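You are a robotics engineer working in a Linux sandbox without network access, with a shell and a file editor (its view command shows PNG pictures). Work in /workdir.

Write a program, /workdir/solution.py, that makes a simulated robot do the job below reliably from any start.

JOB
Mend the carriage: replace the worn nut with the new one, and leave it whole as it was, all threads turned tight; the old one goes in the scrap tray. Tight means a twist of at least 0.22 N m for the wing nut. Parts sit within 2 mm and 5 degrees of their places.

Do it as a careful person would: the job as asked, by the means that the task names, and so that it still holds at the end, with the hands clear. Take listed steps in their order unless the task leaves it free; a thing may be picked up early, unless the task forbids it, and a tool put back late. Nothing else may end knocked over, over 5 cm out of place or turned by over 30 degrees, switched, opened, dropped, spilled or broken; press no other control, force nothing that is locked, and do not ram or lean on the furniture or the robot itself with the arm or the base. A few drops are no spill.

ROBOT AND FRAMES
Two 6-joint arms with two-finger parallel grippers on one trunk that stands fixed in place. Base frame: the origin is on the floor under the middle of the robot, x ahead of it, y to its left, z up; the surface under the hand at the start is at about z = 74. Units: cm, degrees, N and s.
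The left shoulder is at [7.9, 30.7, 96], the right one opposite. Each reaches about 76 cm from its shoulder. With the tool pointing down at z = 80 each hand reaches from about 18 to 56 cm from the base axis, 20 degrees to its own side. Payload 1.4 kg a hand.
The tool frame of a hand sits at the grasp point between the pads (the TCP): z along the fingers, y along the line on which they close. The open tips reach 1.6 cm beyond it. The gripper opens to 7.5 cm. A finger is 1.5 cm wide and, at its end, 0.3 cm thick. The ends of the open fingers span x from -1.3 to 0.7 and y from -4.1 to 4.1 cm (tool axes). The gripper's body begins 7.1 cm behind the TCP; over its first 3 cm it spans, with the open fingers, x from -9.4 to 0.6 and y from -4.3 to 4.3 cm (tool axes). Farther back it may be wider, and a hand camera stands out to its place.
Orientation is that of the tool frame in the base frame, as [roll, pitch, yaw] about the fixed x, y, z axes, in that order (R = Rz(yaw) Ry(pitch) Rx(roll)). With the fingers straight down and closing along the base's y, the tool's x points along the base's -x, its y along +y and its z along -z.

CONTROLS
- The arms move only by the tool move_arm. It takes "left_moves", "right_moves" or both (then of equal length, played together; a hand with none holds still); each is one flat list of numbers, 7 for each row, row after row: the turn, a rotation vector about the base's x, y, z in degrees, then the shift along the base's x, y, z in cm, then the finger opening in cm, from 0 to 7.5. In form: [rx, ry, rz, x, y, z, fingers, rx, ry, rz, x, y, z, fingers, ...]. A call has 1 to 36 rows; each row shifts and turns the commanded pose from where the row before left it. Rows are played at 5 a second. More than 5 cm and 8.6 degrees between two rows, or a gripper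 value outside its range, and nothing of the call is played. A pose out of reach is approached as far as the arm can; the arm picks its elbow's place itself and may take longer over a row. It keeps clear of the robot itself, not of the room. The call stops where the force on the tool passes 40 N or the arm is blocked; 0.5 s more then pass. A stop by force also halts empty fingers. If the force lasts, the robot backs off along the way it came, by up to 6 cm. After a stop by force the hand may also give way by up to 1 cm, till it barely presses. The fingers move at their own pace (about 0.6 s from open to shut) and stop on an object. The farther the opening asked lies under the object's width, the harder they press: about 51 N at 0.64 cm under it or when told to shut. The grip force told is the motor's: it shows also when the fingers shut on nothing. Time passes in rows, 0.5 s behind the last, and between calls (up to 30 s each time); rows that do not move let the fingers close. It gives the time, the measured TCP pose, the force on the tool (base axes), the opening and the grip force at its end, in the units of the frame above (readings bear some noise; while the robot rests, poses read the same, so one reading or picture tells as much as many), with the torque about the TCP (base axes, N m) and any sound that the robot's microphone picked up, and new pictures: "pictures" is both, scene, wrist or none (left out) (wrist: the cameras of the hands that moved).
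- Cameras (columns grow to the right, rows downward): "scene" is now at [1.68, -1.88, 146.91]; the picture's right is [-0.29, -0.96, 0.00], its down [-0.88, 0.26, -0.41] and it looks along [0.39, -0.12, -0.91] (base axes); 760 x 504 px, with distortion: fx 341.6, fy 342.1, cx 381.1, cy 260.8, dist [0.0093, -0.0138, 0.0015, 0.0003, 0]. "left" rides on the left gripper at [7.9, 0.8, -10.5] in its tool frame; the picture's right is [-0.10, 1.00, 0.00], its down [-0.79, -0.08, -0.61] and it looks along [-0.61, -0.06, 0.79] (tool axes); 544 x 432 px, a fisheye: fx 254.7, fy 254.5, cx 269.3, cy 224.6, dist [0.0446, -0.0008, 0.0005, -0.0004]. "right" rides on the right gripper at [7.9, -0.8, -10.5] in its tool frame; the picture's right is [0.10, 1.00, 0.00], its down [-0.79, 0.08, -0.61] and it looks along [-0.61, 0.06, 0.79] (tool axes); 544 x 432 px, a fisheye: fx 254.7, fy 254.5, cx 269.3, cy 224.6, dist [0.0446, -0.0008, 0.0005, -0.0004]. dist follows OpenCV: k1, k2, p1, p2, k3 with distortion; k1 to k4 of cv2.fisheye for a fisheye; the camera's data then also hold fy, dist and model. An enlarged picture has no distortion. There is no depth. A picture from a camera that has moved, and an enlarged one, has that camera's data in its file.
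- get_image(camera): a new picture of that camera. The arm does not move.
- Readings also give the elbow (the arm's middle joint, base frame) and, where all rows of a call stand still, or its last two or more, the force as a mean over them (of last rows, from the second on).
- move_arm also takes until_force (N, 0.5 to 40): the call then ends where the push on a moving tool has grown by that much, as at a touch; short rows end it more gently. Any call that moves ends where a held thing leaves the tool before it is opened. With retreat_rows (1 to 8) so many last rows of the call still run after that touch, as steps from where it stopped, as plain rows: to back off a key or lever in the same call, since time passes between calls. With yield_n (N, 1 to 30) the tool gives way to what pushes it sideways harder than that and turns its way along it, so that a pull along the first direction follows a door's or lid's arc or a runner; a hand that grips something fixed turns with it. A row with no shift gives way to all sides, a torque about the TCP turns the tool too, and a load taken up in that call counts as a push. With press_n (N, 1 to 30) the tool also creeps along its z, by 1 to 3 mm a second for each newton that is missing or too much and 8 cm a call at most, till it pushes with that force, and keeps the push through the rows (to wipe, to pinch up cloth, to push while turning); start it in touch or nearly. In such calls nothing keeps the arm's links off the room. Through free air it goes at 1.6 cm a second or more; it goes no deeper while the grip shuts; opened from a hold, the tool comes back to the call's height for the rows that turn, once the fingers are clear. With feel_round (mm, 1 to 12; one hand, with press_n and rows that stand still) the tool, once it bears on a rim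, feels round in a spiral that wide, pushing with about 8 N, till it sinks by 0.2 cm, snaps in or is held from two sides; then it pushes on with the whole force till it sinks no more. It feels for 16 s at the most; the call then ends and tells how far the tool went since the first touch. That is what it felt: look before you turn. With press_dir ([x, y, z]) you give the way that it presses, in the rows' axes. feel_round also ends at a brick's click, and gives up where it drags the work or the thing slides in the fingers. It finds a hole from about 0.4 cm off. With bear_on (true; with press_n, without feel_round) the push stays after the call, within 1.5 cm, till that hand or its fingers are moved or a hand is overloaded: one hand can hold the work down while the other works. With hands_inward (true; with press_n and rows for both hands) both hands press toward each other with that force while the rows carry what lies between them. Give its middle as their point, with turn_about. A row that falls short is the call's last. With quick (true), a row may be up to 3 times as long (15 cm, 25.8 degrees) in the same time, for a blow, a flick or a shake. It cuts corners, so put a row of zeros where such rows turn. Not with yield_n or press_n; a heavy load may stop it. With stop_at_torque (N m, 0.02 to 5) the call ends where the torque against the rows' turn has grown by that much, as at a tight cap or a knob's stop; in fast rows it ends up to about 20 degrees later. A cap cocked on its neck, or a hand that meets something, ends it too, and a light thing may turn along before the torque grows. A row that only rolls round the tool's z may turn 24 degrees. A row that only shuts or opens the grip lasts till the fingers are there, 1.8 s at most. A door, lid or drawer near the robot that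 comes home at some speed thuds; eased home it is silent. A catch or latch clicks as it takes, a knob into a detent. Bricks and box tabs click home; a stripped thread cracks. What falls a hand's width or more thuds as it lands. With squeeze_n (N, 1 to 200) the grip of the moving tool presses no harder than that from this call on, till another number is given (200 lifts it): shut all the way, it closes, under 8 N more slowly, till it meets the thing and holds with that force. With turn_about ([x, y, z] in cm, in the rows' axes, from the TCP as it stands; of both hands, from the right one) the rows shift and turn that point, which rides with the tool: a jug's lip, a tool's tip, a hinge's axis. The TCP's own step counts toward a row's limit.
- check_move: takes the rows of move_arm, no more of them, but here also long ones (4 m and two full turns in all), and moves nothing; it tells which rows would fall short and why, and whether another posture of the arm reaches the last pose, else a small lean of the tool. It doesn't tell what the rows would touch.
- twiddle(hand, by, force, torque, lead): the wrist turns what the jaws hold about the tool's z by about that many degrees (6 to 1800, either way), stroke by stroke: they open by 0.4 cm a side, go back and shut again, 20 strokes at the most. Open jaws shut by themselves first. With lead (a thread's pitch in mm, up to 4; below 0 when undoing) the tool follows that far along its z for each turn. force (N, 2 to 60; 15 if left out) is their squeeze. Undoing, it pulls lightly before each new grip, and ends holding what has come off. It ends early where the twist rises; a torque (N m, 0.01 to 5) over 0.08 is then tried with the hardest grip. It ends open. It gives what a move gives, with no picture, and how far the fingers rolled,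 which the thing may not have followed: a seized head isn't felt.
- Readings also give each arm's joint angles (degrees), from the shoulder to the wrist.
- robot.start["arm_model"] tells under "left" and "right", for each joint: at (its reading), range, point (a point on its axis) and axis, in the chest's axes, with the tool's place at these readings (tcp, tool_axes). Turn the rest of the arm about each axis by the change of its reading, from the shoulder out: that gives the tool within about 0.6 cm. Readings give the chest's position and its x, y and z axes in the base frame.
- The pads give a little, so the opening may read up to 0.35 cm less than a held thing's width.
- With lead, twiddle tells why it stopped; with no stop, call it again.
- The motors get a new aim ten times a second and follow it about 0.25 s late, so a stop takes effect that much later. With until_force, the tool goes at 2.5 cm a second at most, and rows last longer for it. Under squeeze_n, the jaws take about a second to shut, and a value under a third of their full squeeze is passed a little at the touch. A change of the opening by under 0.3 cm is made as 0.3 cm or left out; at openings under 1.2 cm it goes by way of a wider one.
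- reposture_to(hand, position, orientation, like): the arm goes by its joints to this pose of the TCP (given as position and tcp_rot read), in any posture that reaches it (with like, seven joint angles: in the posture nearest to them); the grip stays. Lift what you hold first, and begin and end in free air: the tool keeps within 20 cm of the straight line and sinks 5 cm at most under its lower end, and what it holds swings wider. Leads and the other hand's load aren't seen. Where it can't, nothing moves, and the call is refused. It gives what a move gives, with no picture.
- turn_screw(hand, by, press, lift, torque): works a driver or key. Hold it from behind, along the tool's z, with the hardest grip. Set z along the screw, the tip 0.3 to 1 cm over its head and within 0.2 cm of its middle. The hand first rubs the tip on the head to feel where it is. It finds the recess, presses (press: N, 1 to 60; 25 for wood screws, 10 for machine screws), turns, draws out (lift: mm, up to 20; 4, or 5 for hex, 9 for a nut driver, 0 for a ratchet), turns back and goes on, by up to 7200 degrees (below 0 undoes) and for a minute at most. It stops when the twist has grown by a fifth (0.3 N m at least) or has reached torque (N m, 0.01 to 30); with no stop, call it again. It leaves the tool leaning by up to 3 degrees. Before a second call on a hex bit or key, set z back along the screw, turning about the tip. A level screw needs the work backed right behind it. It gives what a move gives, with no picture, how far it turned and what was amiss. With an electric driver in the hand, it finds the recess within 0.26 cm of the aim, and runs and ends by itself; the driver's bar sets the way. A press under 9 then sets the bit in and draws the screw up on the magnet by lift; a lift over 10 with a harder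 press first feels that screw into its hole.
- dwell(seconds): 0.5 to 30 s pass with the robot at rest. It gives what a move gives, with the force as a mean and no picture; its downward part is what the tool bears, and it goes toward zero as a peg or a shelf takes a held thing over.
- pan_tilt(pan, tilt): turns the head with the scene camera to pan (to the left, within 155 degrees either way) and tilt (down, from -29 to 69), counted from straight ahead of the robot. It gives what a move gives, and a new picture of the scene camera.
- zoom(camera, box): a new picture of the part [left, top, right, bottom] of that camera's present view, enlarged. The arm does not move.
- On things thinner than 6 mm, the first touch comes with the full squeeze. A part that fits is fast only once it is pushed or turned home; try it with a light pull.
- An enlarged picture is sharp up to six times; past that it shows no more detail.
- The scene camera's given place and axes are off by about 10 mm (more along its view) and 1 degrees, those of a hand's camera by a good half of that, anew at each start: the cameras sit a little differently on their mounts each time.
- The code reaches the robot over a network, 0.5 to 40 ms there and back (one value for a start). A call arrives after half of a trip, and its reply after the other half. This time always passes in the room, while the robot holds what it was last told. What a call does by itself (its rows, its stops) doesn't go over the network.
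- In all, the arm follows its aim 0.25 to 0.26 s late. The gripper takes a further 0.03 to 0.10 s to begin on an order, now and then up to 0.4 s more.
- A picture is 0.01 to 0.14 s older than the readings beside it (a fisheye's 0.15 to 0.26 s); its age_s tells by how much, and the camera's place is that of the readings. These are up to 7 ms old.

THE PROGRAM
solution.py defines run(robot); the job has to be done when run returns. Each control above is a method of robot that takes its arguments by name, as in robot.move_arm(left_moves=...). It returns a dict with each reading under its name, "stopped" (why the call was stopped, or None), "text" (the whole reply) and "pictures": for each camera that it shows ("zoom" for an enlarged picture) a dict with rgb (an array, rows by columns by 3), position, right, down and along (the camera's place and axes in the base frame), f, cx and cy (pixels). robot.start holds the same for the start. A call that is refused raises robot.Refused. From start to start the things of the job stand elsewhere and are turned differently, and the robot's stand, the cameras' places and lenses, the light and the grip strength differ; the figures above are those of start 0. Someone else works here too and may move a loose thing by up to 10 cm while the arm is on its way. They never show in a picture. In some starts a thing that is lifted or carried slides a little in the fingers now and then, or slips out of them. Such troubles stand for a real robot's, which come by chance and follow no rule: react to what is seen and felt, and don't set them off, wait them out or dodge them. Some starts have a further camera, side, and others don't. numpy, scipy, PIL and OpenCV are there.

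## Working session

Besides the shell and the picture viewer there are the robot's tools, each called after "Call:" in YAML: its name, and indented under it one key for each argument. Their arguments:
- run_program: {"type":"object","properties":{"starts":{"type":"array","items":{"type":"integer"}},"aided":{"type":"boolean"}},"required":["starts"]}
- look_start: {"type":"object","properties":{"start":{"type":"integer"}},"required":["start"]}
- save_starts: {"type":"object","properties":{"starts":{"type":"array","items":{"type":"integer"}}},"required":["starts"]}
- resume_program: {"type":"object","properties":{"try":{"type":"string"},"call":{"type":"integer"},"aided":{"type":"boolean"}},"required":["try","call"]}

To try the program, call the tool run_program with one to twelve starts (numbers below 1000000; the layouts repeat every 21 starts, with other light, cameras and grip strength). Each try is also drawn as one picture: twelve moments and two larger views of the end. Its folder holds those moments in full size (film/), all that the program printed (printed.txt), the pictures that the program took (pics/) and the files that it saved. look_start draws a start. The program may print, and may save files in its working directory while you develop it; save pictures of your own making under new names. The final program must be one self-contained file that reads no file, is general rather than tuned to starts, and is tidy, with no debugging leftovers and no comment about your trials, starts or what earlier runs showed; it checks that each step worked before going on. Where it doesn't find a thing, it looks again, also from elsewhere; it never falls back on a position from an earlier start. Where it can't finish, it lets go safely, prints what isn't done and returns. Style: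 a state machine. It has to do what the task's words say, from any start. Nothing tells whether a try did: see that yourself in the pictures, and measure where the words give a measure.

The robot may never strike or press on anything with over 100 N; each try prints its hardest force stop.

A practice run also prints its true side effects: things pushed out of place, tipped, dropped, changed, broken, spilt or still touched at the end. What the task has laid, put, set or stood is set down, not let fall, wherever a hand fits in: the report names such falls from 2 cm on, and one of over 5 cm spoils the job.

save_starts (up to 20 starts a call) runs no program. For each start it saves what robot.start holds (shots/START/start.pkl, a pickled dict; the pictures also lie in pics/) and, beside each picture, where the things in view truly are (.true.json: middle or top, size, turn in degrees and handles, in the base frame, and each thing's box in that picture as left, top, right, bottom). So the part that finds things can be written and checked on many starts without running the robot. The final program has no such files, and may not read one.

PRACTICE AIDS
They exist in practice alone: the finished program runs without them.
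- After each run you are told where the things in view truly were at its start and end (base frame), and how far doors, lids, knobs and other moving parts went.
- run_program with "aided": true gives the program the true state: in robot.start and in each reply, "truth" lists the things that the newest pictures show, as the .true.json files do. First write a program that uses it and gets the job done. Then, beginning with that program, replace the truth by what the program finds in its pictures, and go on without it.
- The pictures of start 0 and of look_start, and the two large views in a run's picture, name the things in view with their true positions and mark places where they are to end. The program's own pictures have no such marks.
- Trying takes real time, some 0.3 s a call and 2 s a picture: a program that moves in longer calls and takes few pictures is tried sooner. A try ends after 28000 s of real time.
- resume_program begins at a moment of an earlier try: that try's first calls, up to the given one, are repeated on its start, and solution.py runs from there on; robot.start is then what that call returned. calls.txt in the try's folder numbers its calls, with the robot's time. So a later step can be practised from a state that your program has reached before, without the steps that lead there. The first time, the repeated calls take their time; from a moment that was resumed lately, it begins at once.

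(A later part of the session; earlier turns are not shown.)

```bash
cd /workdir/dev && cat p5_bench.py
```

```text
# ---------------------------------------------------------------- the things on the table

TABLE = 74.
TRUNK = 18.         # the robot's own body reaches this far forward
CELL = .25
GRID = np.stack(np.meshgrid(np.arange(TRUNK, 80, CELL), np.arange(-62, 56, CELL), indexing='ij'), -1)
UPRIGHT = spread(1.5, 1.5, 5, .5, .5, .5)
ANYHOW = spread(6, 6, 6, .5, .5, .5)
ROUGH = spread(4, 4, 5, 3, 3, 3)
ON_STUD = spread(1.5, 1.5, 10, .05, .05, .3)


def on_grid(layer, points):
    index = np.round((points[..., :2] - GRID[0, 0]) / CELL).astype(int)
    return layer[tuple(np.moveaxis(np.clip(index, 0, np.array(layer.shape) - 1), -1, 0))]


def chart(view, camera, height):
    """Blueness and lightness of a level plane in the picture; the table's are 1, and white has no blueness."""
    X = carry(inv(camera), np.dstack([GRID, np.full(GRID.shape[:2], TABLE + height)]))
    red, green, blue = np.moveaxis(view.colours(view.project(X)), -1, 0)
    seen = view.shows(X) & (red + green + blue > 30) & (norm(X, axis=-1) < 3 * (camera[2, 3] - TABLE))
    blueness = 2 * np.log((blue + 1) / (red + 1))
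    table = seen & (blueness > .3)
    if not table.any():
        raise Setback('the table is not in view')
    table &= blueness > np.percentile(blueness[table], 80) - .4
    return [np.where(seen, layer, np.nan)
            for layer in (1 + blueness - np.median(blueness[table]), green / np.median(green[table]))]


def patches(mask, low, high):
    """Connected parts of a chart's mask whose area lies between low and high."""
    count, labels, stats, _ = cv2.connectedComponentsWithStats(mask.astype(np.uint8))
    return [labels == i for i in range(1, count) if low < stats[i, cv2.CC_STAT_AREA] * CELL ** 2 < high]


class Thing:
    """A thing rests at a pose, rides in a hand at an offset, or is lost."""

    def __init__(self, name, shape):
        self.name, self.shape = name, shape
        self.rest, self.holder, self.offset, self.gap, self.lost = None, None, None, None, True

    @property
    def pose(self):
        return self.holder.hand @ self.offset if self.holder else self.rest

    def lay(self, M):
        if self.holder:
            self.holder.load = None
        self.rest, self.holder, self.lost = M, None, False

    def ride(self, arm):
        """The closing fingers have centred the thing and squared it to their pads."""
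        offset = inv(arm.hand) @ self.pose
        middle, square = carry(offset, (0, 0, self.shape.grip_height)), np.zeros(3)
        if self.shape.grip_yaw is not None:
            across = (offset @ turn(z=self.shape.grip_yaw))[:3, 1]
            square = np.degrees(np.cross(across * np.sign(across[1]), (0, 1, 0)))
        self.offset = pose(middle * (1, 0, 1)) @ turn(*square) @ pose(-middle) @ offset
        self.holder, self.gap, arm.load = arm, arm.width, self

    def corners(self, margin=0.):
        a, b, height = self.shape.size
        return np.array(list(product((-a - margin, a + margin), (-b - margin, 0, b + margin), (0, height))))

    def grasp(self, M, yaw, lean, deeper=0.):
        """The tool's pose for a grip on this thing standing at M."""
        height = self.shape.grip_height - deeper + .5 * np.sin(np.radians(lean))
        return tool_at(carry(M, (0, 0, height)), yaw, lean) @ shift(-.1, 0, -1.6)


class Bench:
    """What the hands' cameras have shown of the table and the things on it."""

    def __init__(self):
        self.carriage, self.tray = Thing('carriage', WHOLE_CARRIAGE), Thing('scrap tray', TRAY)
        self.plate = Thing('keeper plate', PLATE)
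        self.worn, self.new = Thing('worn nut', WORN_NUT), Thing('new nut', NEW_NUT)
        self.wings = [Thing('wing nut', WING_NUT) for _ in STUDS]
        self.things = [self.carriage, self.tray, self.plate, self.worn, self.new, *self.wings]
        self.free = np.zeros(GRID.shape[:2], bool)
        self.white = self.free.copy()
        self.leaflet = np.zeros(self.free.shape)

    def seat(self, thing):
        """Where a part belongs on the carriage."""
        if thing in self.wings:
            return self.carriage.pose @ shift(0, STUDS[self.wings.index(thing)], WING_SEAT)
        return self.carriage.pose @ shift(z=PLATE_SEAT if thing is self.plate else NUT_SEAT)

    def height(self, thing):
        return thing.pose[2, 3] - self.seat(thing)[2, 3]

    def is_over_seat(self, thing, within=1.):
        return not thing.lost and norm((thing.pose - self.seat(thing))[:2, 3]) < within

    def is_seated(self, thing):
        return self.is_over_seat(thing, .25) and self.height(thing) < .25 and tilt(thing.pose) < 3

    def is_scrapped(self):
        if self.worn.lost or self.tray.lost:
            return False
        return np.abs((inv(self.tray.pose) @ self.worn.pose)[:3, 3]).max() < 4.5

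    def others(self, thing):
        return [other for other in self.things if other is not thing and not other.lost]

    def heights(self, points, margin, but=None):
        """How high the things reach under these points."""
        top = np.where(points[..., 0] < TRUNK, 25, on_grid(self.leaflet, points)) + TABLE
        for thing in self.others(but):
            if not thing.holder:
                X = carry(inv(flat(thing.pose, 0)), points)
                for S in thing.shape.solids:
                    inside = (X @ S[:-2, :3].T + S[:-2, 3]).max(-1) < margin
                    top = np.maximum(top, inside * (thing.pose[2, 3] - S[-2, 3] + SINK))
        return top

    def map(self, arm, view):
        """Note the bare table, and the leaflet as a slope that rises from its front edge."""
        blueness, lightness = chart(view, arm.camera, 0)
        self.free |= blueness > .75
        self.white |= (np.abs(blueness) < .5) & (lightness > 1.4) & (GRID[..., 0] > 30)
        outline = np.zeros(self.free.shape, np.uint8)
        for patch in patches(self.white & ~self.free, 25, np.inf):
            cv2.fillConvexPoly(outline, cv2.convexHull(cv2.findNonZero(patch.astype(np.uint8))), 1)
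        outline = cv2.dilate(outline & ~self.free, cv2.getStructuringElement(cv2.MORPH_ELLIPSE, (15, 15)))
        self.leaflet = outline * np.minimum(2 + 2.75 * CELL * np.cumsum(outline, axis=0), 27)

    def sight(self, arm, thing, guesses, offsets, doubt, view=None, least=.72):
        """Fit the thing's edges near one of the guessed poses, moved by one of the offsets."""
        doffsets = offsets  # DEV
        step = max(np.diff(np.unique(offsets)).max(initial=0), .05)
        if view is None:
            reach = np.abs(offsets).max()
            view = arm.zoom(np.vstack([carry(M, thing.corners(reach)) for M in guesses]), 10)
        to_camera = inv(arm.camera)
        blockers = placed(hand_solids(arm.width), inv(arm.mount))
        for other in self.others(thing):
            blockers += placed(other.shape.solids, to_camera @ other.pose)
        gap = float(np.clip(.7 * step * view.f[0] / norm((to_camera @ guesses[0])[:3, 3]), 2, 8))
        model, offsets = thing.shape.edges, offsets @ to_camera[:3, :3].T
        best = fit(view, to_camera @ guesses[0], model, doubt, (10, 6, 4, 3, 3), blockers)
        starts = [to_camera @ M for M in guesses]
        for _ in range(1 + (thing is self.new)):
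            if best.share > .92 and best.count >= 50:
                break
            for M in scan(view, starts, offsets, model, gap, blockers, keep=3):
                match = fit(view, M, model, doubt, (round(3 * gap) + 2, round(1.5 * gap) + 2, 4, 3, 3), blockers)
                best = max(best, match, key=lambda match: match.count * match.share)
            starts, offsets = [best.M @ turn(z=angle) for angle in sweep(90, 6)], lattice(.05, .05, .05, .05)
        dsight(self, arm, thing, guesses, doffsets, doubt, view, best)  # DEV
        return best if best.share > least and best.count >= 30 else None

    def see_carriage(self, arm, view=None):
        """Correct the arm's filter by the carriage, if enough of it is in view."""
        C = self.carriage.pose
        X = carry(inv(arm.camera) @ C, self.carriage.corners())
        shown = arm.lens.shows(X).sum()
        eye = (inv(C) @ arm.camera)[:3, 3]
        if shown < 4 or norm(eye) > 48 or eye[2] < WING_SEAT + .35 * norm(eye[:2]):
            return False
        match = self.sight(arm, self.carriage, [C], lattice(.2, .8, .8), UPRIGHT, view)
        if not (match and norm((arm.camera @ match.M - C)[:3, 3]) < (1.5 if match.share > .85 else .5)):
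            guesses = [C @ turn(z=angle) for angle in sweep(4, 4)]
            match = shown >= 8 and self.search_carriage(arm, guesses, lattice(.4, 3.2, 3.2, 2.4))
        if match:
            arm.learn(C, match)
        return bool(match)

    def search_carriage(self, arm, guesses, offsets):
        """A rough match, which a closer picture has to bear out."""
        rough = self.sight(arm, self.carriage, guesses, offsets, ROUGH, least=.45)
        if rough:
            guesses = [arm.camera @ pose(stretch * rough.M[:3, 3]) @ rough.M for stretch in sweep(.12, .03)]
            match = self.sight(arm, self.carriage, guesses, lattice(.2, .8, .8, .4), ROUGH, least=.83)
            if match and match.count > 80 and tilt(arm.camera @ match.M) < 12:
                return match
        return None

    def cover(self, covered):
        """Count the plate's outline among the carriage's edges while it lies on its seat."""
        self.carriage.shape = BARE_CARRIAGE
        if covered:
            plate = flat(inv(self.carriage.pose) @ self.plate.pose, PLATE_SEAT)
            self.carriage.shape = replace(BARE_CARRIAGE, edges=partial(whole_carriage_edges, plate=plate))

    def accept(self, arm, thing, match):
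        """Take a match for the thing at rest, if it is one: upright on a level surface, or clearly seen on one."""
        if not match:
            return False
        M = arm.camera @ match.M
        if any(other.shape is thing.shape and norm((other.pose - M)[:2, 3]) < 1.5 for other in self.others(thing)):
            return False
        floor = TABLE if thing is self.tray else float(self.heights(M[:3, 3], 0, thing))
        if tilt(M) < 6 and abs(M[2, 3] - floor) < 1.2 and floor < TABLE + .5:
            arm.learn(flat(M, floor), match, loose=True)
            thing.lay(flat(arm.camera @ match.M, floor))
            return True
        X = carry(M, thing.corners())
        if match.share > .85 and match.count > 45 and -1.5 < (X[:, 2] - self.heights(X, .5, thing)).min() < 1:
            thing.lay(M)
            return True
        return False

    def see_again(self, arm, thing):
        """Measure a thing close to where it was last known to rest."""
        if self.is_over_seat(thing):
            return self.see_near_seat(arm, thing, max(1., 2 * self.height(thing)))
        guesses = [spin(thing.pose, angle) for angle in sweep(8, 8)]
        return any(self.accept(arm, thing, self.sight(arm, thing, guesses, offsets, UPRIGHT))
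                   for offsets in (lattice(.1, 1, 1), lattice(.15, 2.4, 2.4)))

    def see_near_seat(self, arm, thing, rise):
        """Measure a part that lies on the carriage, up to rise over its seat."""
        low = flat(thing.pose, self.seat(thing)[2, 3] + rise / 2)
        match = self.sight(arm, thing, [low @ turn(z=angle) for angle in sweep(5, 5)],
                           lattice(.1, .3, .3, rise / 2), UPRIGHT)
        if match:
            thing.lay(arm.camera @ match.M)
        return bool(match)

    def see_on_stud(self, arm, wing):
        """Measure a wing nut's angle and height on its stud."""
        seat = self.seat(wing)
        view = arm.zoom(carry(seat, lattice(4, 4, 4)), 25)
        if not self.see_carriage(arm, view):
            self.see_plate_again(arm)
        guesses = [seat @ shift(z=.4) @ turn(z=angle) for angle in range(0, 180, 6)]
        for play in (0, .16):
            match = self.sight(arm, wing, guesses, lattice(.08, play, play, .56), ON_STUD, view)
            if match:
                wing.lay(arm.camera @ match.M)
                return True
        return False

    def see_plate_again(self, arm):
        """The plate may have shifted within its play."""
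        self.cover(False)
        if self.see_carriage(arm):
            self.see_near_seat(arm, self.plate, .2)
        self.cover(True)

    def see_held(self, arm):
        """Measure how the load sits in the fingers."""
        thing, grip = arm.load, arm.hand @ shift(z=1.2)
        for turns, reach in ((sweep(12, 4), .6), (sweep(40, 5), 1.2)):
            guesses = [grip @ turn(y=angle) @ inv(grip) @ thing.pose for angle in turns]
            match = self.sight(arm, thing, guesses, lattice(.1, reach, 0, reach) @ arm.hand[:3, :3].T, ANYHOW)
            if match:
                thing.offset = arm.mount @ match.M
                return True
        return False

    def candidates(self, arm, thing, view):
        """Places of the patches of colour that may be this thing."""
        shape = thing.shape
        mask = chart(view, arm.camera, WING_SEAT if thing is self.carriage else shape.size[2] / 2)[0] < shape.tint
        places = [np.r_[GRID[patch].mean(0), TABLE] for patch in patches(mask, shape.area / 4, shape.area * 2.5)]
        if thing is not self.carriage:
            places = [p for p in places if self.heights(p, .3, thing) < TABLE + 1]
        last = arm.hand if thing.pose is None else thing.pose
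        return sorted(places, key=lambda p: norm(p - last[:3, 3]))[:4]

    def spot(self, arm, thing, view):
        """Search a wide picture for a loose thing on the table."""
        step, reach = (.4, 3.2) if thing.shape.area > 50 else (.15, 1.5)
        for place in self.candidates(arm, thing, view):
            guesses = [pose(place) @ turn(z=angle) for angle in range(0, 180, 10)]
            match = self.sight(arm, thing, guesses, lattice(step, reach, reach), UPRIGHT)
            if self.accept(arm, thing, match):
                return True
        return False

    def spot_on_seat(self, arm, thing):
        """See if a lost part has dropped back to where it belongs."""
        seat = self.seat(thing)
        if thing is self.tray or norm((thing.pose - seat)[:2, 3]) > 12:
            return False
        if thing in self.wings:
            return self.see_on_stud(arm, thing)
        guesses = [seat @ shift(z=1) @ turn(z=angle) for angle in sweep(10, 5)]
        match = self.sight(arm, thing, guesses, lattice(.2, 1.2, 1.2, 1.2), ANYHOW)
        if match and match.share > .85:
            thing.lay(arm.camera @ match.M)
        return not thing.lost

    def spot_on_top(self, arm, thing):
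        """Search the level tops of the other things round a lost thing's last place."""
        places = lattice(CELL, 11, 11) + flat(thing.pose, 0)[:3, 3]
        floors = self.heights(places, 0, thing)
        for floor, count in zip(*np.unique(floors, return_counts=True)):
            if TABLE < floor < TABLE + 5 and count * CELL ** 2 > 15:
                level = places[floors == floor]
                middle = level[np.argmin(norm(level - level.mean(0), axis=1))]
                guesses = [pose(middle) @ shift(z=floor) @ turn(z=angle) for angle in range(0, 180, 12)]
                if self.accept(arm, thing, self.sight(arm, thing, guesses, level - middle, ANYHOW)):
                    return True
        return False

    def call_roll(self, arm):
        """Notice a thing that has been moved by the bare table in its place."""
        view = arm.look()
        for thing in self.others(arm.load):
            if abs(thing.pose[2, 3] - TABLE) < .1:
                blueness = chart(view, arm.camera, thing.shape.size[2] / 2)[0]
                if (on_grid(blueness, carry(thing.pose, lattice(CELL, 1.5, 1.5))) > .75).all():
                    thing.lost = True
                    raise Setback(f'the {thing.name} has been moved')

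    def spot_carriage(self, arm):
        """Search a wide picture for the carriage while the camera's pose is still rough."""
        eye = arm.camera[:3, 3]
        for place in self.candidates(arm, self.carriage, arm.look()):
            guesses = [pose(place + stretch * (place - eye)) @ turn(z=angle)
                       for stretch in sweep(.14, .07) for angle in range(-90, 90, 6)]
            match = self.search_carriage(arm, guesses, lattice(.6, 4.2, 4.2))
            if match:
                if self.carriage.lost:
                    self.carriage.lay(flat(arm.camera @ match.M, TABLE))
                    for part in (self.plate, self.worn, *self.wings):
                        part.lay(self.seat(part))
                flip = round(heading(inv(self.carriage.pose) @ arm.camera @ match.M) / 180) * 180
                arm.learn(self.carriage.pose @ turn(z=flip), match)
                return
```

```bash
cd /workdir/dev && cat p6_job.py
```

```text
# ---------------------------------------------------------------- choosing and making moves

YAWS = np.arange(-135, 136, 7.5)
LEANS = (12, 18, 24, 30, 36, 42, 48)
HOVER = 3.5
TIP = 4.5           # degrees by which the new nut is tipped to enter its pocket
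DOWN = np.array([0, 0, 0, 0, 0, -1.])
NO_WAY = 100.
FULL_SQUEEZE = 200
LOOKOUTS = [  # x, y (to the arm's own side), z, yaw, lean, opening
    (37, 12, 96, -10, 18, 7.5), (36, 28, 96, -10, 22, 2.5), (31, 24, 95, -20, 0, 5), (35, 0, 95, -30, 10, 6.5),
    (42, 20, 94, 20, 25, 3.5), (34, 38, 94, 15, 10, 7), (44, 6, 94, -40, 25, 4.5), (27, 10, 94, -50, 0, 3)]
VANTAGES = [(0, 7.5), (35, 3.5), (-25, 6), (18, 2.5), (-12, 5), (45, 7)]   # yaw to the arm's own side, opening


@dataclass
class Plan:
    cost: float
    arm: Arm
    lean: float
    yaw: float      # of the tool as it takes the thing
    goal: np.ndarray


class Handler:
    """Finds, picks, carries and puts things with either arm."""

    def __init__(self, robot):
        self.arms = [Arm(robot, side) for side in ('left', 'right')]
        self.bench = Bench()

    def travel(self, arm, goal, opening=None):
        """Go to a pose low over the things, with the other arm out of the way."""
        for other in self.arms:
            if other is not arm:
                self.withdraw(other)
        self.skim(arm, goal, opening)

    def withdraw(self, arm):
        if not arm.withdrawn:
            self.skim(arm, tool_at((30, arm.sign * 40, TABLE + 22)))
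            arm.withdrawn = True

    def skim(self, arm, goal, opening=None):
        points = hand_points(max(arm.width, opening or 0))
        room, step = 3., 3.5
        if arm.load:
            points = np.r_[points, carry(arm.load.offset, lattice(2, *arm.load.shape.size[:2]))]
            room, step, opening = 1.4, 2., None
        routes, length = [], norm(arm.miss(goal)[3:5]) + 1
        for detour in (0, 5, 10) if length > 20 else (0,):
            path = np.array([arm.hand] + between(arm.hand, goal, step * length / (length + detour)))
            path[:, 0, 3] -= detour * np.sin(np.linspace(0, np.pi, len(path)))
            X = np.array([carry(H, points) for H in path])
            lift = np.maximum((self.bench.heights(X, 2.) + room - X[..., 2]).max(1), 0)
            path[:, 2, 3] = np.maximum(path[:, 2, 3], maximum_filter1d((path[:, 2, 3] + lift) * (lift > 0), 3))
            routes.append((lift.max() + 2 * lift.mean() + .2 * detour, detour, path))
        path = min(routes)[2]
        if path[0, 2, 3] > arm.hand[2, 3] + .3:
            arm.glide(path[0])
        lag = (arm.lag if arm.load else arm.lasting_lag) + DOWN * np.clip(arm.lag[5], 0, .8)
        arm.follow([blend(path[0], path[1], .4), *path[1:-1], blend(path[-2], path[-1], .6), path[-1]], lag, opening,
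                   step + .5)
        if abs(arm.miss(goal)[5]) > .8:
            arm.glide(goal)

    def costs(self, arm, thing, M, lean, hover=HOVER):
        """How awkward a grip on the thing at M is, for each of the tool's yaws."""
        costs = np.full(len(YAWS), NO_WAY)
        offset = M[:2, 3] - arm.chain.points[0, :2]
        if norm(offset) > 75:
            return costs
        ahead = np.degrees(np.arctan2(offset[1], offset[0]))
        poses = [thing.grasp(M, yaw, lean) for yaw in YAWS]
        X = np.array([carry(H, hand_points(thing.shape.opening)) for H in poses])
        room = X[..., 2] - self.bench.heights(X, .8, thing)
        room = np.minimum(room[:, :4].min(1) + 2.5, room[:, 4:].min(1))
        first = np.argmin(np.abs(YAWS - ahead))
        for indices in (range(first, len(YAWS)), range(first, -1, -1)):
            q = arm.chain.home
            for i in indices:
                q, slack = arm.slack(poses[i], q)
                if slack > 2:
                    slack = min(slack, arm.slack(shift(z=hover) @ poses[i], q)[1] + 1.5)
                if slack < -8:
                    break
                if slack > 2 and room[i] > 1.2:
                    costs[i] = lean / 12 + abs(YAWS[i] - ahead) / 120 + 8 / slack + max(0, 2.4 - room[i])
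        return costs

    def best_put(self, costs, M, yaw, goal, any_heading):
        """Cost and pose for putting down at goal what stands at M and is gripped at this yaw."""
        needed = wrap(heading(goal) - heading(M), 180)
        turns = YAWS - yaw if any_heading else needed + np.array([-180, 0, 180])
        total = np.interp(yaw + turns, YAWS, costs, NO_WAY, NO_WAY) + np.abs(turns) / 180
        return total.min(), pose(goal[:3, 3]) @ turn(z=heading(M) + turns[total.argmin()])

    def plan(self, thing, goal, any_heading):
        """The best way for one arm to take a thing to goal, or None."""
        M, plans = thing.pose, []
        yaws = YAWS
        if thing.shape.grip_yaw is not None:
            yaws = wrap(heading(M) + thing.shape.grip_yaw, 180) + np.array([-180, 0, 180])
        for lean, arm in product(LEANS, self.arms):
            if plans and min(plan.cost for plan in plans) < lean / 6 + .5:
                break
            takes = np.interp(yaws, YAWS, self.costs(arm, thing, M, lean), NO_WAY, NO_WAY)
            if takes.min() < 10:
                puts = self.costs(arm, thing, goal, lean)
                if thing is self.bench.new:
                    puts = np.maximum(puts, self.costs(arm, thing, goal, lean - 1.5 * TIP))
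                for yaw, take in zip(yaws, takes):
                    put, end = self.best_put(puts, M, yaw, goal, any_heading)
                    if max(take, put) < 10:
                        plans.append(Plan(take + put, arm, lean, yaw, end))
        return min(plans, key=lambda plan: plan.cost, default=None)

    def spots(self, thing, near):
        """Bare places on the table, with room for the fingers, nearest first."""
        bench = self.bench
        a, b = thing.shape.size[:2] if thing is bench.plate else (2.5, 2.5)
        R = flat(bench.carriage.pose, 0)[:3, :3]
        places = lattice(1.5, 12, 33) + (38, 0, TABLE)
        places = places[on_grid(bench.free, places[:, None] + lattice(1, a + 1, b + 1) @ R.T).all(1)]
        around = lattice(1.5, a + 2.5, b + 1.5) @ R.T
        places = places[(bench.heights(places[:, None] + around, 1.2, thing) < TABLE + .1).all(1)]
        spots = []
        for place in sorted(places, key=lambda p: norm(p[:2] - near[:2])):
            if len(spots) < 10 and all(norm(place - spot[:3, 3]) > 4 for spot in spots):
                spots.append(pose(place, R))
        return spots

    def look_out(self, arm, x, y, z, yaw, lean, opening):
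        self.travel(arm, tool_at((x, arm.sign * y, z), arm.sign * yaw, lean), opening)

    def look_at(self, thing, yaw=0., opening=7.5, arm=None):
        """Point a hand's camera, by default the nearer one's, at the thing's last place."""
        x, y = thing.pose[:2, 3]
        arm = arm or self.arms[int(y < 0)]
        shoulder = arm.chain.points[0, :2]
        offset = np.array([np.clip(x, 32, 54), y]) - shoulder
        reach, ahead = np.clip(norm(offset) - 2, 26, 54), np.degrees(np.arctan2(offset[1], offset[0]))
        place = shoulder + offset * reach / norm(offset)
        self.travel(arm, tool_at((*place, TABLE + 16), ahead + arm.sign * yaw, reach - 26), opening)
        return arm

    def find(self, thing):
        """Look for a lost thing: first round its last place, then all over the table."""
        bench, thing.lost = self.bench, True
        for vantage in VANTAGES[:3] if thing.pose is not None else ():
            arm = self.look_at(thing, *vantage)
            bench.see_carriage(arm)
            if bench.spot_on_seat(arm, thing) or bench.spot(arm, thing, arm.look()) or bench.spot_on_top(arm, thing):
                return
        for arm, lookout in product(self.arms, LOOKOUTS):
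            self.look_out(arm, *lookout)
            bench.see_carriage(arm)
            if bench.spot(arm, thing, arm.look()):
                return
        raise Setback(f'the {thing.name} was not found')

    def close_on(self, arm, width, squeeze=FULL_SQUEEZE):
        """Shut the fingers; True if they stop on something this wide."""
        arm.grip(0, squeeze_n=squeeze)
        if arm.width > width + .25:
            arm.grip(0)
        return abs(arm.width - width + .1) < .35

    def check_load(self, arm):
        if not arm.holds:
            raise Setback(f'the {arm.load.name} slipped out of the fingers')

    def hand_for(self, arm, M):
        """The hand's pose that brings the load, as it now sits in the fingers, to M."""
        self.check_load(arm)
        if not self.bench.see_held(arm):
            raise Setback(f'the {arm.load.name} is not seen in the fingers')
        dinsert(self.bench, arm, arm.load, M)  # DEV
        return M @ inv(arm.load.offset)

    def pick(self, thing, plan):
        arm, bench = plan.arm, self.bench
        start = thing.pose

        def grasp():
            turned = 0 if thing.shape.grip_yaw is None else heading(inv(start) @ thing.pose)
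            return thing.grasp(thing.pose, plan.yaw + turned, plan.lean)

        def look():
            bench.see_carriage(arm)
            if not bench.see_again(arm, thing):
                thing.lost = True
                raise Setback(f'the {thing.name} is not where it was')

        self.travel(arm, shift(z=HOVER) @ grasp(), thing.shape.opening)
        look()
        arm.glide(shift(z=.4) @ grasp())
        higher = 0.
        for _ in range(5):
            look()
            arm.settle(shift(z=higher) @ grasp())
            if self.close_on(arm, thing.shape.grip_width):
                thing.ride(arm)
                return self.lift_clear(arm)
            higher += .15 * (arm.width > thing.shape.grip_width)
            arm.grip(thing.shape.opening)
        raise Setback(f'the grip on the {thing.name} missed')

    def lift_clear(self, arm):
        """Raise the load straight off whatever passes through it."""
        self.check_load(arm)
        thing, bench = arm.load, self.bench
        clear = thing.pose[2, 3] + .6
        if bench.is_over_seat(thing):
            clear = bench.seat(thing)[2, 3] + self.entry(thing) + .4
        if thing.pose[2, 3] < clear:
            arm.creep(shift(z=clear - thing.pose[2, 3]) @ arm.hand, .8, 3.)
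        self.check_load(arm)
        if not bench.see_held(arm) or thing.pose[2, 3] < clear - .4:
            raise Setback(f'the {thing.name} did not come up with the hand')

    def entry(self, thing):
        """The height over its seat at which a part first meets the carriage."""
        if thing in self.bench.wings:
            return STUD_TOP - WING_SEAT
        return NUT_SEAT + NEW_NUT.size[2] - PLATE_SEAT if thing is self.bench.plate else PLATE_SEAT - NUT_SEAT

    def bring(self, arm, goal, over):
        self.bench.call_roll(arm)
        self.travel(arm, shift(z=over) @ goal @ inv(arm.load.offset))
        self.check_load(arm)
        self.bench.see_carriage(arm)

    def release(self, arm, M):
        thing = arm.load
        thing.lay(M)
        arm.grip(thing.shape.opening)
        arm.lift(HOVER)
        self.bench.see_carriage(arm)

    def let_go(self, arm):
        """Lower whatever the hand holds until it rests, open the fingers and lift them clear."""
        thing = arm.load
        if arm.holds:
            arm.creep(shift(z=TABLE - thing.pose[2, 3]) @ arm.hand, .6, .8)
        if thing:
            thing.lay(thing.pose)
            thing.lost = True
        arm.grip(arm.opening or min(arm.width + 1.6, 7.5))
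        if arm.hand[2, 3] < TABLE + 12:
            arm.lift(HOVER)

    def set_down(self, arm, goal):
        """Stand the load on a level surface."""
        thing = arm.load
        arm.glide(shift(z=.3) @ self.hand_for(arm, goal))
        arm.creep(shift(z=-.3) @ self.hand_for(arm, goal), .4, .7)
        self.check_load(arm)
        self.bench.see_held(arm)
        if min(thing.pose[2, 3], carry(arm.hand, hand_points(arm.width))[:, 2].min()) > goal[2, 3] + .6:
            raise Setback(f'the {thing.name} met something on its way down')
        self.release(arm, flat(thing.pose, goal[2, 3]))
        if not self.bench.see_again(arm, thing):
            thing.lost = True
            raise Setback(f'the {thing.name} does not stand where it was put')

    def slide_in(self, arm, target):
        """Slide the load towards the target under a light push, until it sinks."""
        level = arm.hand[2, 3]
        for _ in range(8):
            across = np.clip((target - arm.load.pose)[:2, 3], -.15, .15)
            arm.nudge(*[np.r_[0, 0, 0, across, -.1] / 3] * 3)
            if arm.hand[2, 3] < level - .25:
                return

    def insert(self, arm, goal):
        """Lower the load onto its seat; the nut, which has no lead-in, is tipped into a corner of its pocket."""
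        thing, bench = arm.load, self.bench
        entry, home = self.entry(thing), THREAD if thing in bench.wings else 0

        def hand_for(M, height):
            bench.see_carriage(arm)
            return shift(z=height) @ self.hand_for(arm, M)

        self.bring(arm, goal, entry + 1.5)
        x, y = np.sign((inv(goal) @ arm.hand)[:2, 2]) * (thing is bench.new)
        tipped = goal @ shift(-.18 * x, -.18 * y) @ turn(-TIP * y, TIP * x)
        for _ in range(6):
            arm.glide(hand_for(tipped, entry + .7))
            arm.settle(hand_for(tipped, entry + .5), .07, .3, 5)
            free = arm.lag[5]
            arm.creep(hand_for(tipped, home - .15), .3, .6)
            for sticks in range(3):
                H = hand_for(goal, home - .15)
                if bench.height(thing) < home + min(.45, (entry - home) * .55):
                    if tilt(thing.pose) > 3:
                        arm.glide(H)
                    arm.ease_off(free + .8)
                    return self.release(arm, flat(thing.pose, goal[2, 3] + home))
                if sticks < 2:
                    self.slide_in(arm, goal @ shift(.15 * x, .15 * y))
                    arm.creep(H, .3, .5)
            arm.ease_off(free)
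            self.lift_clear(arm)
        raise Setback(f'the {thing.name} does not go in')

    def set_aside(self, arm):
        """Stand the load on the nearest bare place."""
        thing = arm.load
        lean = np.degrees(np.arccos(-(inv(thing.offset))[2, 2]))
        for spot in self.spots(thing, thing.pose[:3, 3]):
            cost, goal = self.best_put(self.costs(arm, thing, spot, lean), thing.pose, yaw_of(arm.hand), spot,
                                       thing is not self.bench.plate)
            if cost < 10:
                self.bring(arm, goal, 1.4)
                return self.set_down(arm, goal)
        raise Setback(f'there is no room for the {thing.name}')

    def park(self, thing, near):
        """Move a thing to a bare place near this point."""
        for spot in self.spots(thing, near):
            plan = self.plan(thing, spot, thing is not self.bench.plate)
            if plan:
                self.pick(thing, plan)
                self.bring(plan.arm, plan.goal, 1.4)
                return self.set_down(plan.arm, plan.goal)
        raise Setback(f'the {thing.name} cannot be reached')

    def fetch(self, thing, goal, any_heading):
        """Pick a thing up so that it can be put at goal, by way of the table's middle if need be."""
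        for _ in range(2):
            plan = self.plan(thing, goal, any_heading)
            dplan(thing, plan)  # DEV
            if plan and plan.lean <= 36:
                self.pick(thing, plan)
                return plan
            self.park(thing, np.array([40., 0]))
        raise Setback(f'the {thing.name} cannot be brought to its place')
```

```bash
cd /workdir/dev && cat p7_states.py; cat dbg.py; cat tail.py; cat build.py; cat ed.py
```

```text
# ---------------------------------------------------------------- turning a wing nut

WING_SPAN = 3.8
STROKE_SQUEEZE = 30
WINDOWS = {97.5: 0, 105: .4, 180: 2.5}      # spans of yaw for quarter or half turns, and their worth
TIGHT = .48         # N m; the margin over the job's 0.22 covers the friction in the reading


class Turner:
    """Turns a wing nut on its stud, stroke by stroke, within the yaws that an arm can reach."""

    def __init__(self, handler, wing):
        self.handler, self.bench, self.wing = handler, handler.bench, wing
        options = []
        for arm, lean in product(handler.arms, (18, 24, 30, 36)):
            costs = handler.costs(arm, wing, self.bench.seat(wing), lean, hover=1.8)
            for (i, low), (j, high) in product(enumerate(YAWS), repeat=2):
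                if high - low in WINDOWS and costs[i:j + 1].max() < 10:
                    score = WINDOWS[high - low] - costs[i:j + 1].mean() - costs[i:j + 1].max() / 2
                    options.append((score, arm, lean, low, high))
        if not options:
            raise Setback('a wing nut is out of reach')
        _, self.arm, self.lean, self.low, self.high = max(options, key=lambda option: option[0])
        self.yaw, self.lag, self.by_tips = (self.low + self.high) / 2, np.zeros(6), True
        dwindow(self)  # DEV

    @property
    def height(self):
        return self.bench.height(self.wing)

    @property
    def nearly_off(self):
        return self.height > THREAD - .17

    def poses(self, end, step):
        """Tool poses round the stud, up to this yaw."""
        M = shift(z=self.height) @ self.bench.seat(self.wing)
        yaws = np.linspace(self.yaw, end, int(abs(end - self.yaw) / step) + 2)[1:]
        self.yaw = end
        return [self.wing.grasp(M, yaw, self.lean, -.35 * self.by_tips) for yaw in yaws]

    def look(self):
        for _ in range(3):
            if self.bench.see_on_stud(self.arm, self.wing):
                return
            self.arm.grip(self.arm.opening)
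            self.bench.see_carriage(self.arm)
        self.wing.lost = True
        raise Setback('a wing nut is not seen on its stud')

    def approach(self):
        """Bring the open fingers down round the wing nut."""
        self.handler.travel(self.arm, shift(z=HOVER) @ self.poses(self.yaw, 1)[0], self.wing.shape.opening)
        self.bench.see_carriage(self.arm)
        self.bench.see_plate_again(self.arm)
        self.look()
        self.arm.glide(self.poses(self.yaw, 1)[0])

    def grip(self, way, squeeze):
        """Swing the open fingers back and take the wing tips or, where they must hold a loose nut steady, the hub.

        In a narrow window the two grips take turns.
        """
        arm, wing = self.arm, self.wing
        period, phase = 180 if self.high - self.low >= 180 else 90, 90 * self.nearly_off
        start = self.low if way > 0 else self.high
        for _ in range(3):
            yaw = start + way * ((way * (heading(wing.pose) + phase - start) + 4) % period - 4)
            self.by_tips = abs(wrap(heading(wing.pose) - yaw, 180)) < 45
            if abs(yaw - self.yaw) > 6:
                poses = self.poses(yaw, 14)
                arm.follow(poses + poses[-1:], arm.lasting_lag, swing=17, quick=True)
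            self.look()
            if abs(wrap(heading(wing.pose) - self.yaw, 90)) < 6:
                break
        for _ in range(4):
            self.by_tips = abs(wrap(heading(wing.pose) - self.yaw, 180)) < 45
            H = self.poses(self.yaw + wrap(heading(wing.pose) - self.yaw, 90), 90)[0]
            arm.settle(H, .15, .2, 4)
            self.lag = arm.lasting_lag
            if self.handler.close_on(arm, WING_SPAN if self.by_tips else wing.shape.grip_width, squeeze):
                dstroke(self)  # DEV
                return
            print('   regrip', DR[0].n, arm.width, arm.miss(H)[3:])  # DEV
            arm.grip(wing.shape.opening)
            self.look()
        raise Setback('the grip on a wing nut missed')

    def turn_to(self, yaw, press=0., torque=TIGHT):
        """Turn the gripped wing nut, unless the twist grows by this torque first."""
        before = self.yaw
        try:
            self.arm.follow(self.poses(yaw, 7.6), self.lag - DOWN * press, stop_at_torque=torque)
        except Setback:
            self.yaw, self.lag = yaw_of(self.arm.hand), np.zeros(6)
        self.wing.lay(shift(z=(self.yaw - before) * PITCH / 360) @ spin(self.wing.pose, self.yaw - before))

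    def comes_off(self):
        """Pull lightly; the hand goes back down if the thread still holds."""
        arm, before, lag = self.arm, self.arm.hand, self.arm.lag
        self.wing.ride(arm)
        resting = self.wing.pose
        arm.lift(2.3)
        rise = arm.hand[2, 3] - before[2, 3]
        dtug(arm, before)  # DEV
        if rise > 1.1 or rise > .5 and self.bench.see_held(arm) and self.wing.pose[2, 3] > resting[2, 3] + .35:
            return True
        self.wing.lay(resting)
        arm.follow([shift(z=z) @ before for z in (1.8, 1.2, .6, .2, 0)], lag)
        return False

    def undo(self):
        """Turn the wing nut off its stud; it ends in the hand."""
        arm = self.arm
        self.approach()
        turning = False
        for _ in range(45):
            seated, nearly_off = self.height < .1, self.nearly_off
            self.grip(1, FULL_SQUEEZE if seated else STROKE_SQUEEZE)
            off = nearly_off and not turning and self.comes_off()
            if not off:
                self.turn_to(self.high, .25 * nearly_off, 2 * TIGHT if seated else TIGHT)
                turning = self.yaw == self.high
                off = nearly_off and not self.by_tips and self.comes_off()
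            if off:
                arm.grip(0, squeeze_n=FULL_SQUEEZE)
                return self.handler.lift_clear(arm)
            arm.grip(self.wing.shape.opening)
        raise Setback('a wing nut does not come off')

    def is_tight(self):
        """Turn on in small steps until the twist rises."""
        twists = [self.arm.torque[2]]
        while self.yaw > self.low and twists[-1] < TIGHT and len(twists) < 45:
            self.turn_to(max(self.low, self.yaw - (4 if twists[-1] > .12 else 7)), torque=2 * TIGHT)
            twists.append(self.arm.torque[2])
        dtwists(self, twists)  # DEV
        return twists[-1] >= TIGHT

    def do_up(self):
        """Run the wing nut down its stud and tighten it; False if it binds or does not take the thread."""
        arm, wing = self.arm, self.wing
        self.approach()
        expected = self.height
        while self.height < expected + 4 * PITCH:
            self.grip(-1, FULL_SQUEEZE if self.height < .2 else STROKE_SQUEEZE)
            start, free = self.yaw, (self.height - .03) / PITCH * 360
            if free > 10:
                self.turn_to(max(self.low, self.yaw - free), .35 * self.nearly_off)
            tight = self.is_tight()
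            arm.grip(wing.shape.opening)
            expected -= max(start - self.yaw, 30) * PITCH / 360
            if tight:
                self.look()
                break
        arm.lift(HOVER)
        return tight and self.height < .3


# ---------------------------------------------------------------- the job

class Job(Handler):
    """Each state does one step, checks it and names the next one."""

    def __init__(self, robot):
        super().__init__(robot)
        self.tight = [False, False]

    def find_carriage(self):
        for arm, lookout in product(self.arms, LOOKOUTS):
            self.look_out(arm, *lookout)
            arm.calibrate()
            self.bench.spot_carriage(arm)
            if not self.bench.carriage.lost:
                return 'calibrate_arms'
        raise Setback('the carriage was not found')

    def calibrate_arms(self):
        bench = self.bench
        for arm in self.arms:
            for count, vantage in enumerate(VANTAGES):
                self.look_at(bench.carriage, *vantage, arm)
                arm.calibrate()
                if not (arm.sightings and bench.see_carriage(arm)):
                    bench.spot_carriage(arm)
                if count and min(arm.calibrations, arm.sightings) >= 2:
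                    break
            else:
                raise Setback(f'the {arm.side} camera does not make out its fingers and the carriage')
        return 'survey_table'

    def survey_table(self):
        bench = self.bench
        for arm, lookout in product(self.arms[::-1], LOOKOUTS[:3]):
            self.look_out(arm, *lookout)
            bench.see_carriage(arm)
            view = arm.look()
            bench.map(arm, view)
            for thing in (bench.new, bench.tray):
                if thing.lost:
                    bench.spot(arm, thing, view)
        for thing in (bench.new, bench.tray):
            if thing.lost:
                self.find(thing)
        return 'take_off_wing_nuts'

    def take_off_wing_nuts(self):
        for wing in self.bench.wings:
            if self.bench.is_over_seat(wing):
                turner = Turner(self, wing)
                turner.undo()
                self.set_aside(turner.arm)
        return 'take_off_plate'

    def take_off_plate(self):
        bench = self.bench
        bench.cover(False)
        if bench.is_over_seat(bench.plate):
            self.park(bench.plate, bench.plate.pose[:3, 3])
        return 'scrap_worn_nut'

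    def scrap_worn_nut(self):
        bench = self.bench
        if not bench.is_scrapped():
            before = bench.tray.pose
            plan = self.fetch(bench.worn, before @ shift(z=TRAY_FLOOR), True)
            self.bring(plan.arm, plan.goal, 4)
            if not bench.see_again(plan.arm, bench.tray):
                bench.tray.lost = True
                raise Setback('the scrap tray is not where it was')
            self.set_down(plan.arm, bench.tray.pose @ inv(before) @ plan.goal)
            if not bench.is_scrapped():
                raise Setback('the worn nut is not seen in the scrap tray')
        return 'seat_new_nut'

    def put_on_seat(self, thing):
        bench = self.bench
        if not bench.is_seated(thing):
            plan = self.fetch(thing, bench.seat(thing), False)
            self.insert(plan.arm, plan.goal)
            if not (bench.see_near_seat(plan.arm, thing, 1.) and bench.is_seated(thing)):
                raise Setback(f'the {thing.name} does not sit in its place')

    def seat_new_nut(self):
        self.put_on_seat(self.bench.new)
        return 'put_on_plate'

    def put_on_plate(self):
        self.put_on_seat(self.bench.plate)
        self.bench.cover(True)
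        return 'put_on_wing_nuts'

    def put_on_wing_nuts(self):
        bench = self.bench
        for i, wing in enumerate(bench.wings):
            if not bench.is_over_seat(wing):
                plan = self.fetch(wing, shift(z=THREAD) @ bench.seat(wing), True)
                self.insert(plan.arm, shift(z=-THREAD) @ plan.goal)
            if not self.tight[i]:
                dstate(self, 'put_on_wing_nuts')  # DEV
                turner = Turner(self, wing)
                self.tight[i] = turner.do_up()
                if not self.tight[i]:
                    turner.undo()
                    raise Setback('a wing nut did not run down its stud')
        return 'check_scrap_tray'

    def check_scrap_tray(self):
        bench = self.bench
        arm = self.look_at(bench.worn)
        bench.see_carriage(arm)
        for thing in (bench.tray, bench.worn):
            if not bench.see_again(arm, thing):
                self.find(thing)
        return 'clear_hands' if bench.is_scrapped() else 'scrap_worn_nut'

    def clear_hands(self):
        for arm in self.arms:
            self.withdraw(arm)
        return 'done'

    def recover(self):
        """After a setback: get the hands clear, find what is lost, and put down what they still hold."""
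        bench = self.bench
        for arm in self.arms:
            if arm.load:
                try:
                    self.lift_clear(arm)
                    continue
                except Setback as trouble:
                    print(f'recover: {trouble}')
            if not arm.withdrawn:
                self.let_go(arm)
        for thing in bench.things:
            if thing.lost and thing.pose is not None:
                self.find(thing)
        for arm in self.arms:
            if arm.load:
                self.set_aside(arm)

    def give_up(self, state):
        """Let go safely, and say which steps are left."""
        for step, arm in product((self.let_go, self.withdraw), self.arms):
            try:
                step(arm)
            except (Setback, arm.robot.Refused) as trouble:
                print(f'give_up: {trouble}')
        print('Not done:', ', '.join(STEPS[STEPS.index(state):]).replace('_', ' '))


STEPS = ['find_carriage', 'calibrate_arms', 'survey_table', 'take_off_wing_nuts', 'take_off_plate', 'scrap_worn_nut',
         'seat_new_nut', 'put_on_plate', 'put_on_wing_nuts', 'check_scrap_tray', 'clear_hands']
MOST_SETBACKS = 12


def run(robot):
    job, state, setbacks, shaken = Job(robot), STEPS[0], 0, False
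    job, state = dresume(job, state)  # DEV
    while state != 'done' and setbacks < MOST_SETBACKS:
        try:
            if shaken:
                job.recover()
                shaken = False
            dstate(job, state)  # DEV
            state = getattr(job, state)()
        except (Setback, robot.Refused) as trouble:
            print(f'{state}: {trouble}')
            setbacks, shaken = setbacks + 1, True
            dsetback(job, setbacks)  # DEV
    if state != 'done':
        job.give_up(state)
    dextra(job)  # DEV


import pickle, time, os, traceback, sys
from PIL import Image
np.set_printoptions(precision=2, suppress=True, linewidth=190)
SIGHTS=[];RESUME=None;DR=[None]
class Rec:
    def __init__(s,robot):
        s.r=robot;s.start=robot.start;s.Refused=robot.Refused;s.log=[];s.n=0;s.last=robot.start;s.truth={};s.npic=0;s.base=0
        s.keep('start',{},robot.start)
    def keep(s,name,kw,r):
        c=dict(r);c['pictures']={k:{a:b for a,b in p.items() if a!='rgb'} for k,p in (r.get('pictures') or {}).items()}
        s.log.append((name,kw,c));s.t=r.get('time_s',getattr(s,'__dict__').get('t',0))
        if r.get('truth'): s.truth=r['truth']
        for l in r['text'].split('\n'):
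            if name=='move_arm' and not l.startswith(('left','right','chest','head','time','truth')): log('   #',s.n,l[:200])
    def __getattr__(s,name):
        def call(**kw):
            r=getattr(s.r,name)(**kw);s.n+=1;s.keep(name,kw,r);return r
        return call
    def save(s):
        pickle.dump(s.log,open('log.pkl','wb'));pickle.dump(SIGHTS,open('sights.pkl','wb'))
def dtruth(name,near=None):
    T=[t for t in DR[0].truth if t['name']==name and 'centre' in t] if DR[0] else []
    if near is not None: T=sorted(T,key=lambda t:norm(np.array(t['centre'][:2])-near[:2,3]))[:1]
    return [(t['centre'],t['yaw'],t['tilt']) for t in T]
def dp(M): return f"{M[:3,3]} h{heading(M):.1f} t{tilt(M):.1f}"
def dsight(bench,arm,thing,guesses,offsets,doubt,view,best):
    if not DR[0]: return
    n=DR[0].n
    SIGHTS.append(dict(n=n,side=arm.side,thing=bench.things.index(thing),guesses=guesses,offsets=offsets,doubt=doubt,hand=arm.hand,mount=arm.mount,width=arm.width,
        poses=[None if t.lost else t.pose for t in bench.things],bare=cshape(bench),M=best and best.M,count=best and best.count,share=best and best.share,held=thing.holder is not None))
    if not best.count: log(f'  [{n}] {thing.name}: nothing');return
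    W=arm.camera@best.M;C=bench.carriage.pose
    if thing is bench.carriage and C is not None:
        d=untwist(inv(C)@W)
        if best.share<.85 or norm(d[3:])>.25 or best.count<45: log(f'  [{n}] {arm.side[0]} carriage {best.count} {best.share:.2f} off {d}')
    else: log(f"  [{n}] {arm.side[0]} {thing.name} {best.count} {best.share:.2f} {dp(W if C is None else inv(C)@W)}",f"held, slid {untwist(inv(thing.pose)@W)}" if thing.holder else '',dtruth(thing.name,W))
def cshape(b):
    sh=b.carriage.shape
    return True if sh is BARE_CARRIAGE else False if sh is WHOLE_CARRIAGE else sh.edges.keywords['plate']
def setshape(b,c): b.carriage.shape=BARE_CARRIAGE if c is True else WHOLE_CARRIAGE if c is False else replace(BARE_CARRIAGE,edges=partial(whole_carriage_edges,plate=c))
def dplan(thing,plan): log('PLAN',thing.name,plan and (round(float(plan.cost),2),plan.arm.side,plan.lean,round(plan.yaw),dp(plan.goal)))
def dwindow(w): log('WINDOW',w.arm.side,w.lean,w.low,w.high)
def dstroke(t): log(f"    grip yaw {t.yaw:.0f} {'tips' if t.by_tips else 'hub'} w {t.arm.width} h {t.height:.3f} lag {t.lag[3:]} t {DR[0].t}")
def dtug(arm,before): log(f'    [{DR[0].n}] tug {arm.hand[2,3]-before[2,3]:.2f} F',arm.reply[arm.side+'_wrist_force'])
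def dtwists(t,tw): log('    twists',round(t.yaw),t.arm.width,' '.join(f'{x*100:.0f}' for x in tw))
def dinsert(bench,arm,thing,goal): log(f'  [{DR[0].n}] INSERT',thing.name,untwist(inv(goal)@thing.pose),'lag',(arm.reading-arm.aim)[:3,3],'F',arm.reply[arm.side+'_wrist_force'],dtruth(thing.name,thing.pose))
MAXSET=[12]
def dsetback(job,n):
    log('  TB',' < '.join(f.name for f in traceback.extract_tb(sys.exc_info()[2])[::-1]));print('  at call',DR[0].n)
    if n>=MAXSET[0]: raise SystemError('stop')
def log(*a):
    with open('detail.txt','a') as f: _print(*a,file=f)
_print=print
def print(*a): log(*a);_print(*a)
def dstate(job,state):
    r=DR[0];log('STATE',state,'call',r.n+getattr(r,'base',0),'t',r.t,'cpu',round(time.process_time()))
    b=job.bench
    D=dict(state=state,arms=[{k:v for k,v in a.__dict__.items() if k not in('robot','chain','lens','load','reply')} for a in job.arms],things=[(t.rest,t.lost) for t in b.things],
        job={k:v for k,v in job.__dict__.items() if k not in('arms','bench')},maps=(b.free,b.white,b.leaflet),bare=cshape(b),start=r.start)
    pickle.dump(D,open(f'state_{r.n+getattr(r,"base",0)}.pkl','wb'))
def dresume(job,state):
    if not RESUME: return job,state
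    D=DR[0].D
    for a,d in zip(job.arms,D['arms']): a.__dict__.update(d)
    b=job.bench;job.__dict__.update(D['job'])
    for t,(rest,lost) in zip(b.things,D['things']): t.rest,t.lost=rest,lost
    b.free,b.white,b.leaflet=D['maps']
    setshape(b,D['bare'])
    return job,D['state']
def dextra(job): pass


_run=run
def run(robot):
    r=DR[0]=Rec(robot)
    if RESUME:
        r.D=pickle.load(open(f'/workdir/runs/{RESUME[0]}/state_{RESUME[1]}.pkl','rb'));r.start=r.D['start'];r.base=RESUME[1]
    try: _run(r)
    except SystemError: print('STOPPED')
    except Exception: print(traceback.format_exc()[-900:])
    finally: r.save()
import sys,re
parts=''.join(open(f'/workdir/dev/{p}.py').read() for p in('p1_geom','p2_vision','p3_models','p4_arm','p5_bench','p6_job','p7_states'))
if sys.argv[1:2]==['final']:
    out=''.join(l for l in parts.splitlines(True) if '# DEV' not in l)
else:
    out=parts+open('/workdir/dev/dbg.py').read()
    for a in sys.argv[1:]:
        if a.endswith('.py'): out+=open('/workdir/dev/'+a).read()
        else: r,n=a.split(':');out+=f'RESUME=({r!r},{n})\n'
    out+=open('/workdir/dev/tail.py').read()
open('/workdir/solution.py','w').write(out);compile(out,'solution.py','exec')
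def sub(f,a,b,n=1):
    s=open(f).read();assert s.count(a)>=1,(f,a);open(f,'w').write(s.replace(a,b) if n==0 else s.replace(a,b,n))
def between(f,a,b,new):
    s=open(f).read();i=s.index(a);j=s.index(b,i) if b else len(s);open(f,'w').write(s[:i]+new+s[j:])
```

```bash
cd /workdir/dev && mkdir -p bak/031 && cp p*.py bak/031/ && cat lib.py && cat t18.py | head -50 && ls
```

```text
import json,os,glob
for _f in ('p1_geom','p2_vision','p3_models','p4_arm','p5_bench','p6_job','p7_states','dbg'):
    exec(open(os.path.dirname(os.path.abspath(__file__))+'/'+_f+'.py').read())
def load(f):
    d=json.load(open(f.replace('.png','.json')));d['rgb']=np.array(Image.open(f).convert('RGB'))
    v=View(d);v.T=pose(d['position'],rot(rotvec(np.c_[d['right'],d['down'],d['along']])));return v
def plane(v,M,A,u,w,eu,ew,k=100,grid=.5):
    us=np.arange(eu[0],eu[1],1/k);ws=np.arange(ew[1],ew[0],-1/k)
    X=np.array(A)+us[None,:,None]*np.array(u)+ws[:,None,None]*np.array(w)
    im=np.clip(v.colours(v.project(carry(M,X))),0,255).astype(np.uint8)
    if grid:
        for i,x in enumerate(us):
            if abs(wrap(x,grid))<.5/k: im[::4,i]=(0,255,0) if abs(x)>1e-3 else (255,255,0)
        for i,x in enumerate(ws):
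            if abs(wrap(x,grid))<.5/k: im[i,::4]=(0,255,0) if abs(x)>1e-3 else (255,255,0)
    return im
def overlay(m,k=1):
    v,P,good=m.debug;im=cv2.resize(v.rgb.astype(np.uint8),None,fx=k,fy=k,interpolation=cv2.INTER_CUBIC)
    for u,g in zip(v.project(carry(m.M,P)),good): cv2.circle(im,tuple(((u+.5)*k-.5).round().astype(int)),1,(0,255,0) if g else (255,0,255),-1)
    return im
def sheet(ims,cols,name='/workdir/pics/m.png'):
    h=max(i.shape[0] for i in ims);w=max(i.shape[1] for i in ims);W=np.zeros((h*((len(ims)+cols-1)//cols),w*cols,3),np.uint8)
    for k,i in enumerate(ims): W[k//cols*h:k//cols*h+i.shape[0],k%cols*w:k%cols*w+i.shape[1]]=i
    Image.fromarray(W).save(name)
def getlog(run):
    d=glob.glob('/workdir/runs/'+run)[0]
    log=pickle.load(open(d+'/log.pkl','rb'))
    fs=sorted(f for f in glob.glob(d+'/pics/*.png') if not os.path.basename(f).startswith('000'));fs.sort(key=lambda f:int(os.path.basename(f).split('_')[0]))
    for k,p in log[0][2]['pictures'].items():
        f=f'{d}/pics/000_{k}.png'
        if os.path.exists(f): p['file']=f
    need=sum(len(r['pictures']) for n,kw,r in log[1:]);fs=fs[len(fs)-need:]
    for n,kw,r in log[1:]:
        for k,p in sorted(r['pictures'].items()):
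            f=fs.pop(0);assert f.endswith(k+'.png'),(f,k);p['file']=f
    return log
def pic(p): return dict(p,rgb=np.array(Image.open(p['file']).convert('RGB')))
class Fake:
    def __init__(s,log): s.start=dict(log[0][2],pictures={k:pic(p) for k,p in log[0][2]['pictures'].items()})
print=_print
exec(open('t15.py').read().split("if __name__=='__main__':\n    f=")[0])
f=lambda s:s['thing']==4 and s['share']>.55
items=chain(collect('031_*',f,2),collect('030_*',f,4))
def variant(far,topc,borec):
    def edges(eye):
        top,bore=circle(1.8,count=40),circle(1.);near=facing(FLANGE_RIM,eye)
        return np.r_[barrel_edges(eye),unhidden(np.r_[rim(FLANGE_RIM[near],.8,BRIGHT_RED),rim(FLANGE_RIM[~near],.8,far)],eye,BARREL_HULL),
                 rim(top[facing(top,eye)],3.88,topc),rim(bore[~facing(bore,eye)],3.85,borec)]
    return replace(NEW_NUT,edges=edges)
def kind2(s):
    eye=inv(s['M'])[:3,3];return ('held' if s['held'] else 'rest')+(' low' if eye[2]<.6*norm(eye[:2]) else '')
score(items,dict(now=variant(BRIGHT_RED,BRIGHT_RED,-BRIGHT_RED),warm=variant(WARM,BRIGHT_RED,-BRIGHT_RED),any=variant(WARM,ANY,-BRIGHT_RED),any2=variant(WARM,ANY,ANY)),kind2)
P.pkl
bak
build.py
core.py
d.sh
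dbg.py
detail.txt
e1.py
e10.py
e11.py
e2.py
e3.py
e4.py
e5.py
e6.py
e7.py
e8.py
e9.py
ed.py
exp.py
fit0.py
g1.py
g2.py
g3.py
g4.py
g5.py
g6.py
g7.py
lib.py
m1.py
m2.py
mont.py
p1_geom.py
p2_vision.py
p3_models.py
p4_arm.py
p5_bench.py
p6_job.py
p7_states.py
q1.py
q2.py
q3.py
q4.py
q5.py
q6.py
reach.py
rec.py
s.sh
t1.py
t10.py
t11.py
t12.py
t13.py
t14.py
t15.py
t16.py
t17.py
t18.py
t2.py
t3.py
t4.py
t5.py
t6.py
t7.py
t8.py
t9.py
tail.py
v1.py
v2.py
v3.py
v4.py
v5.py
v6.py
v7.py
v8.py
vis0.py
x1.py
x2.py
x3.py
```

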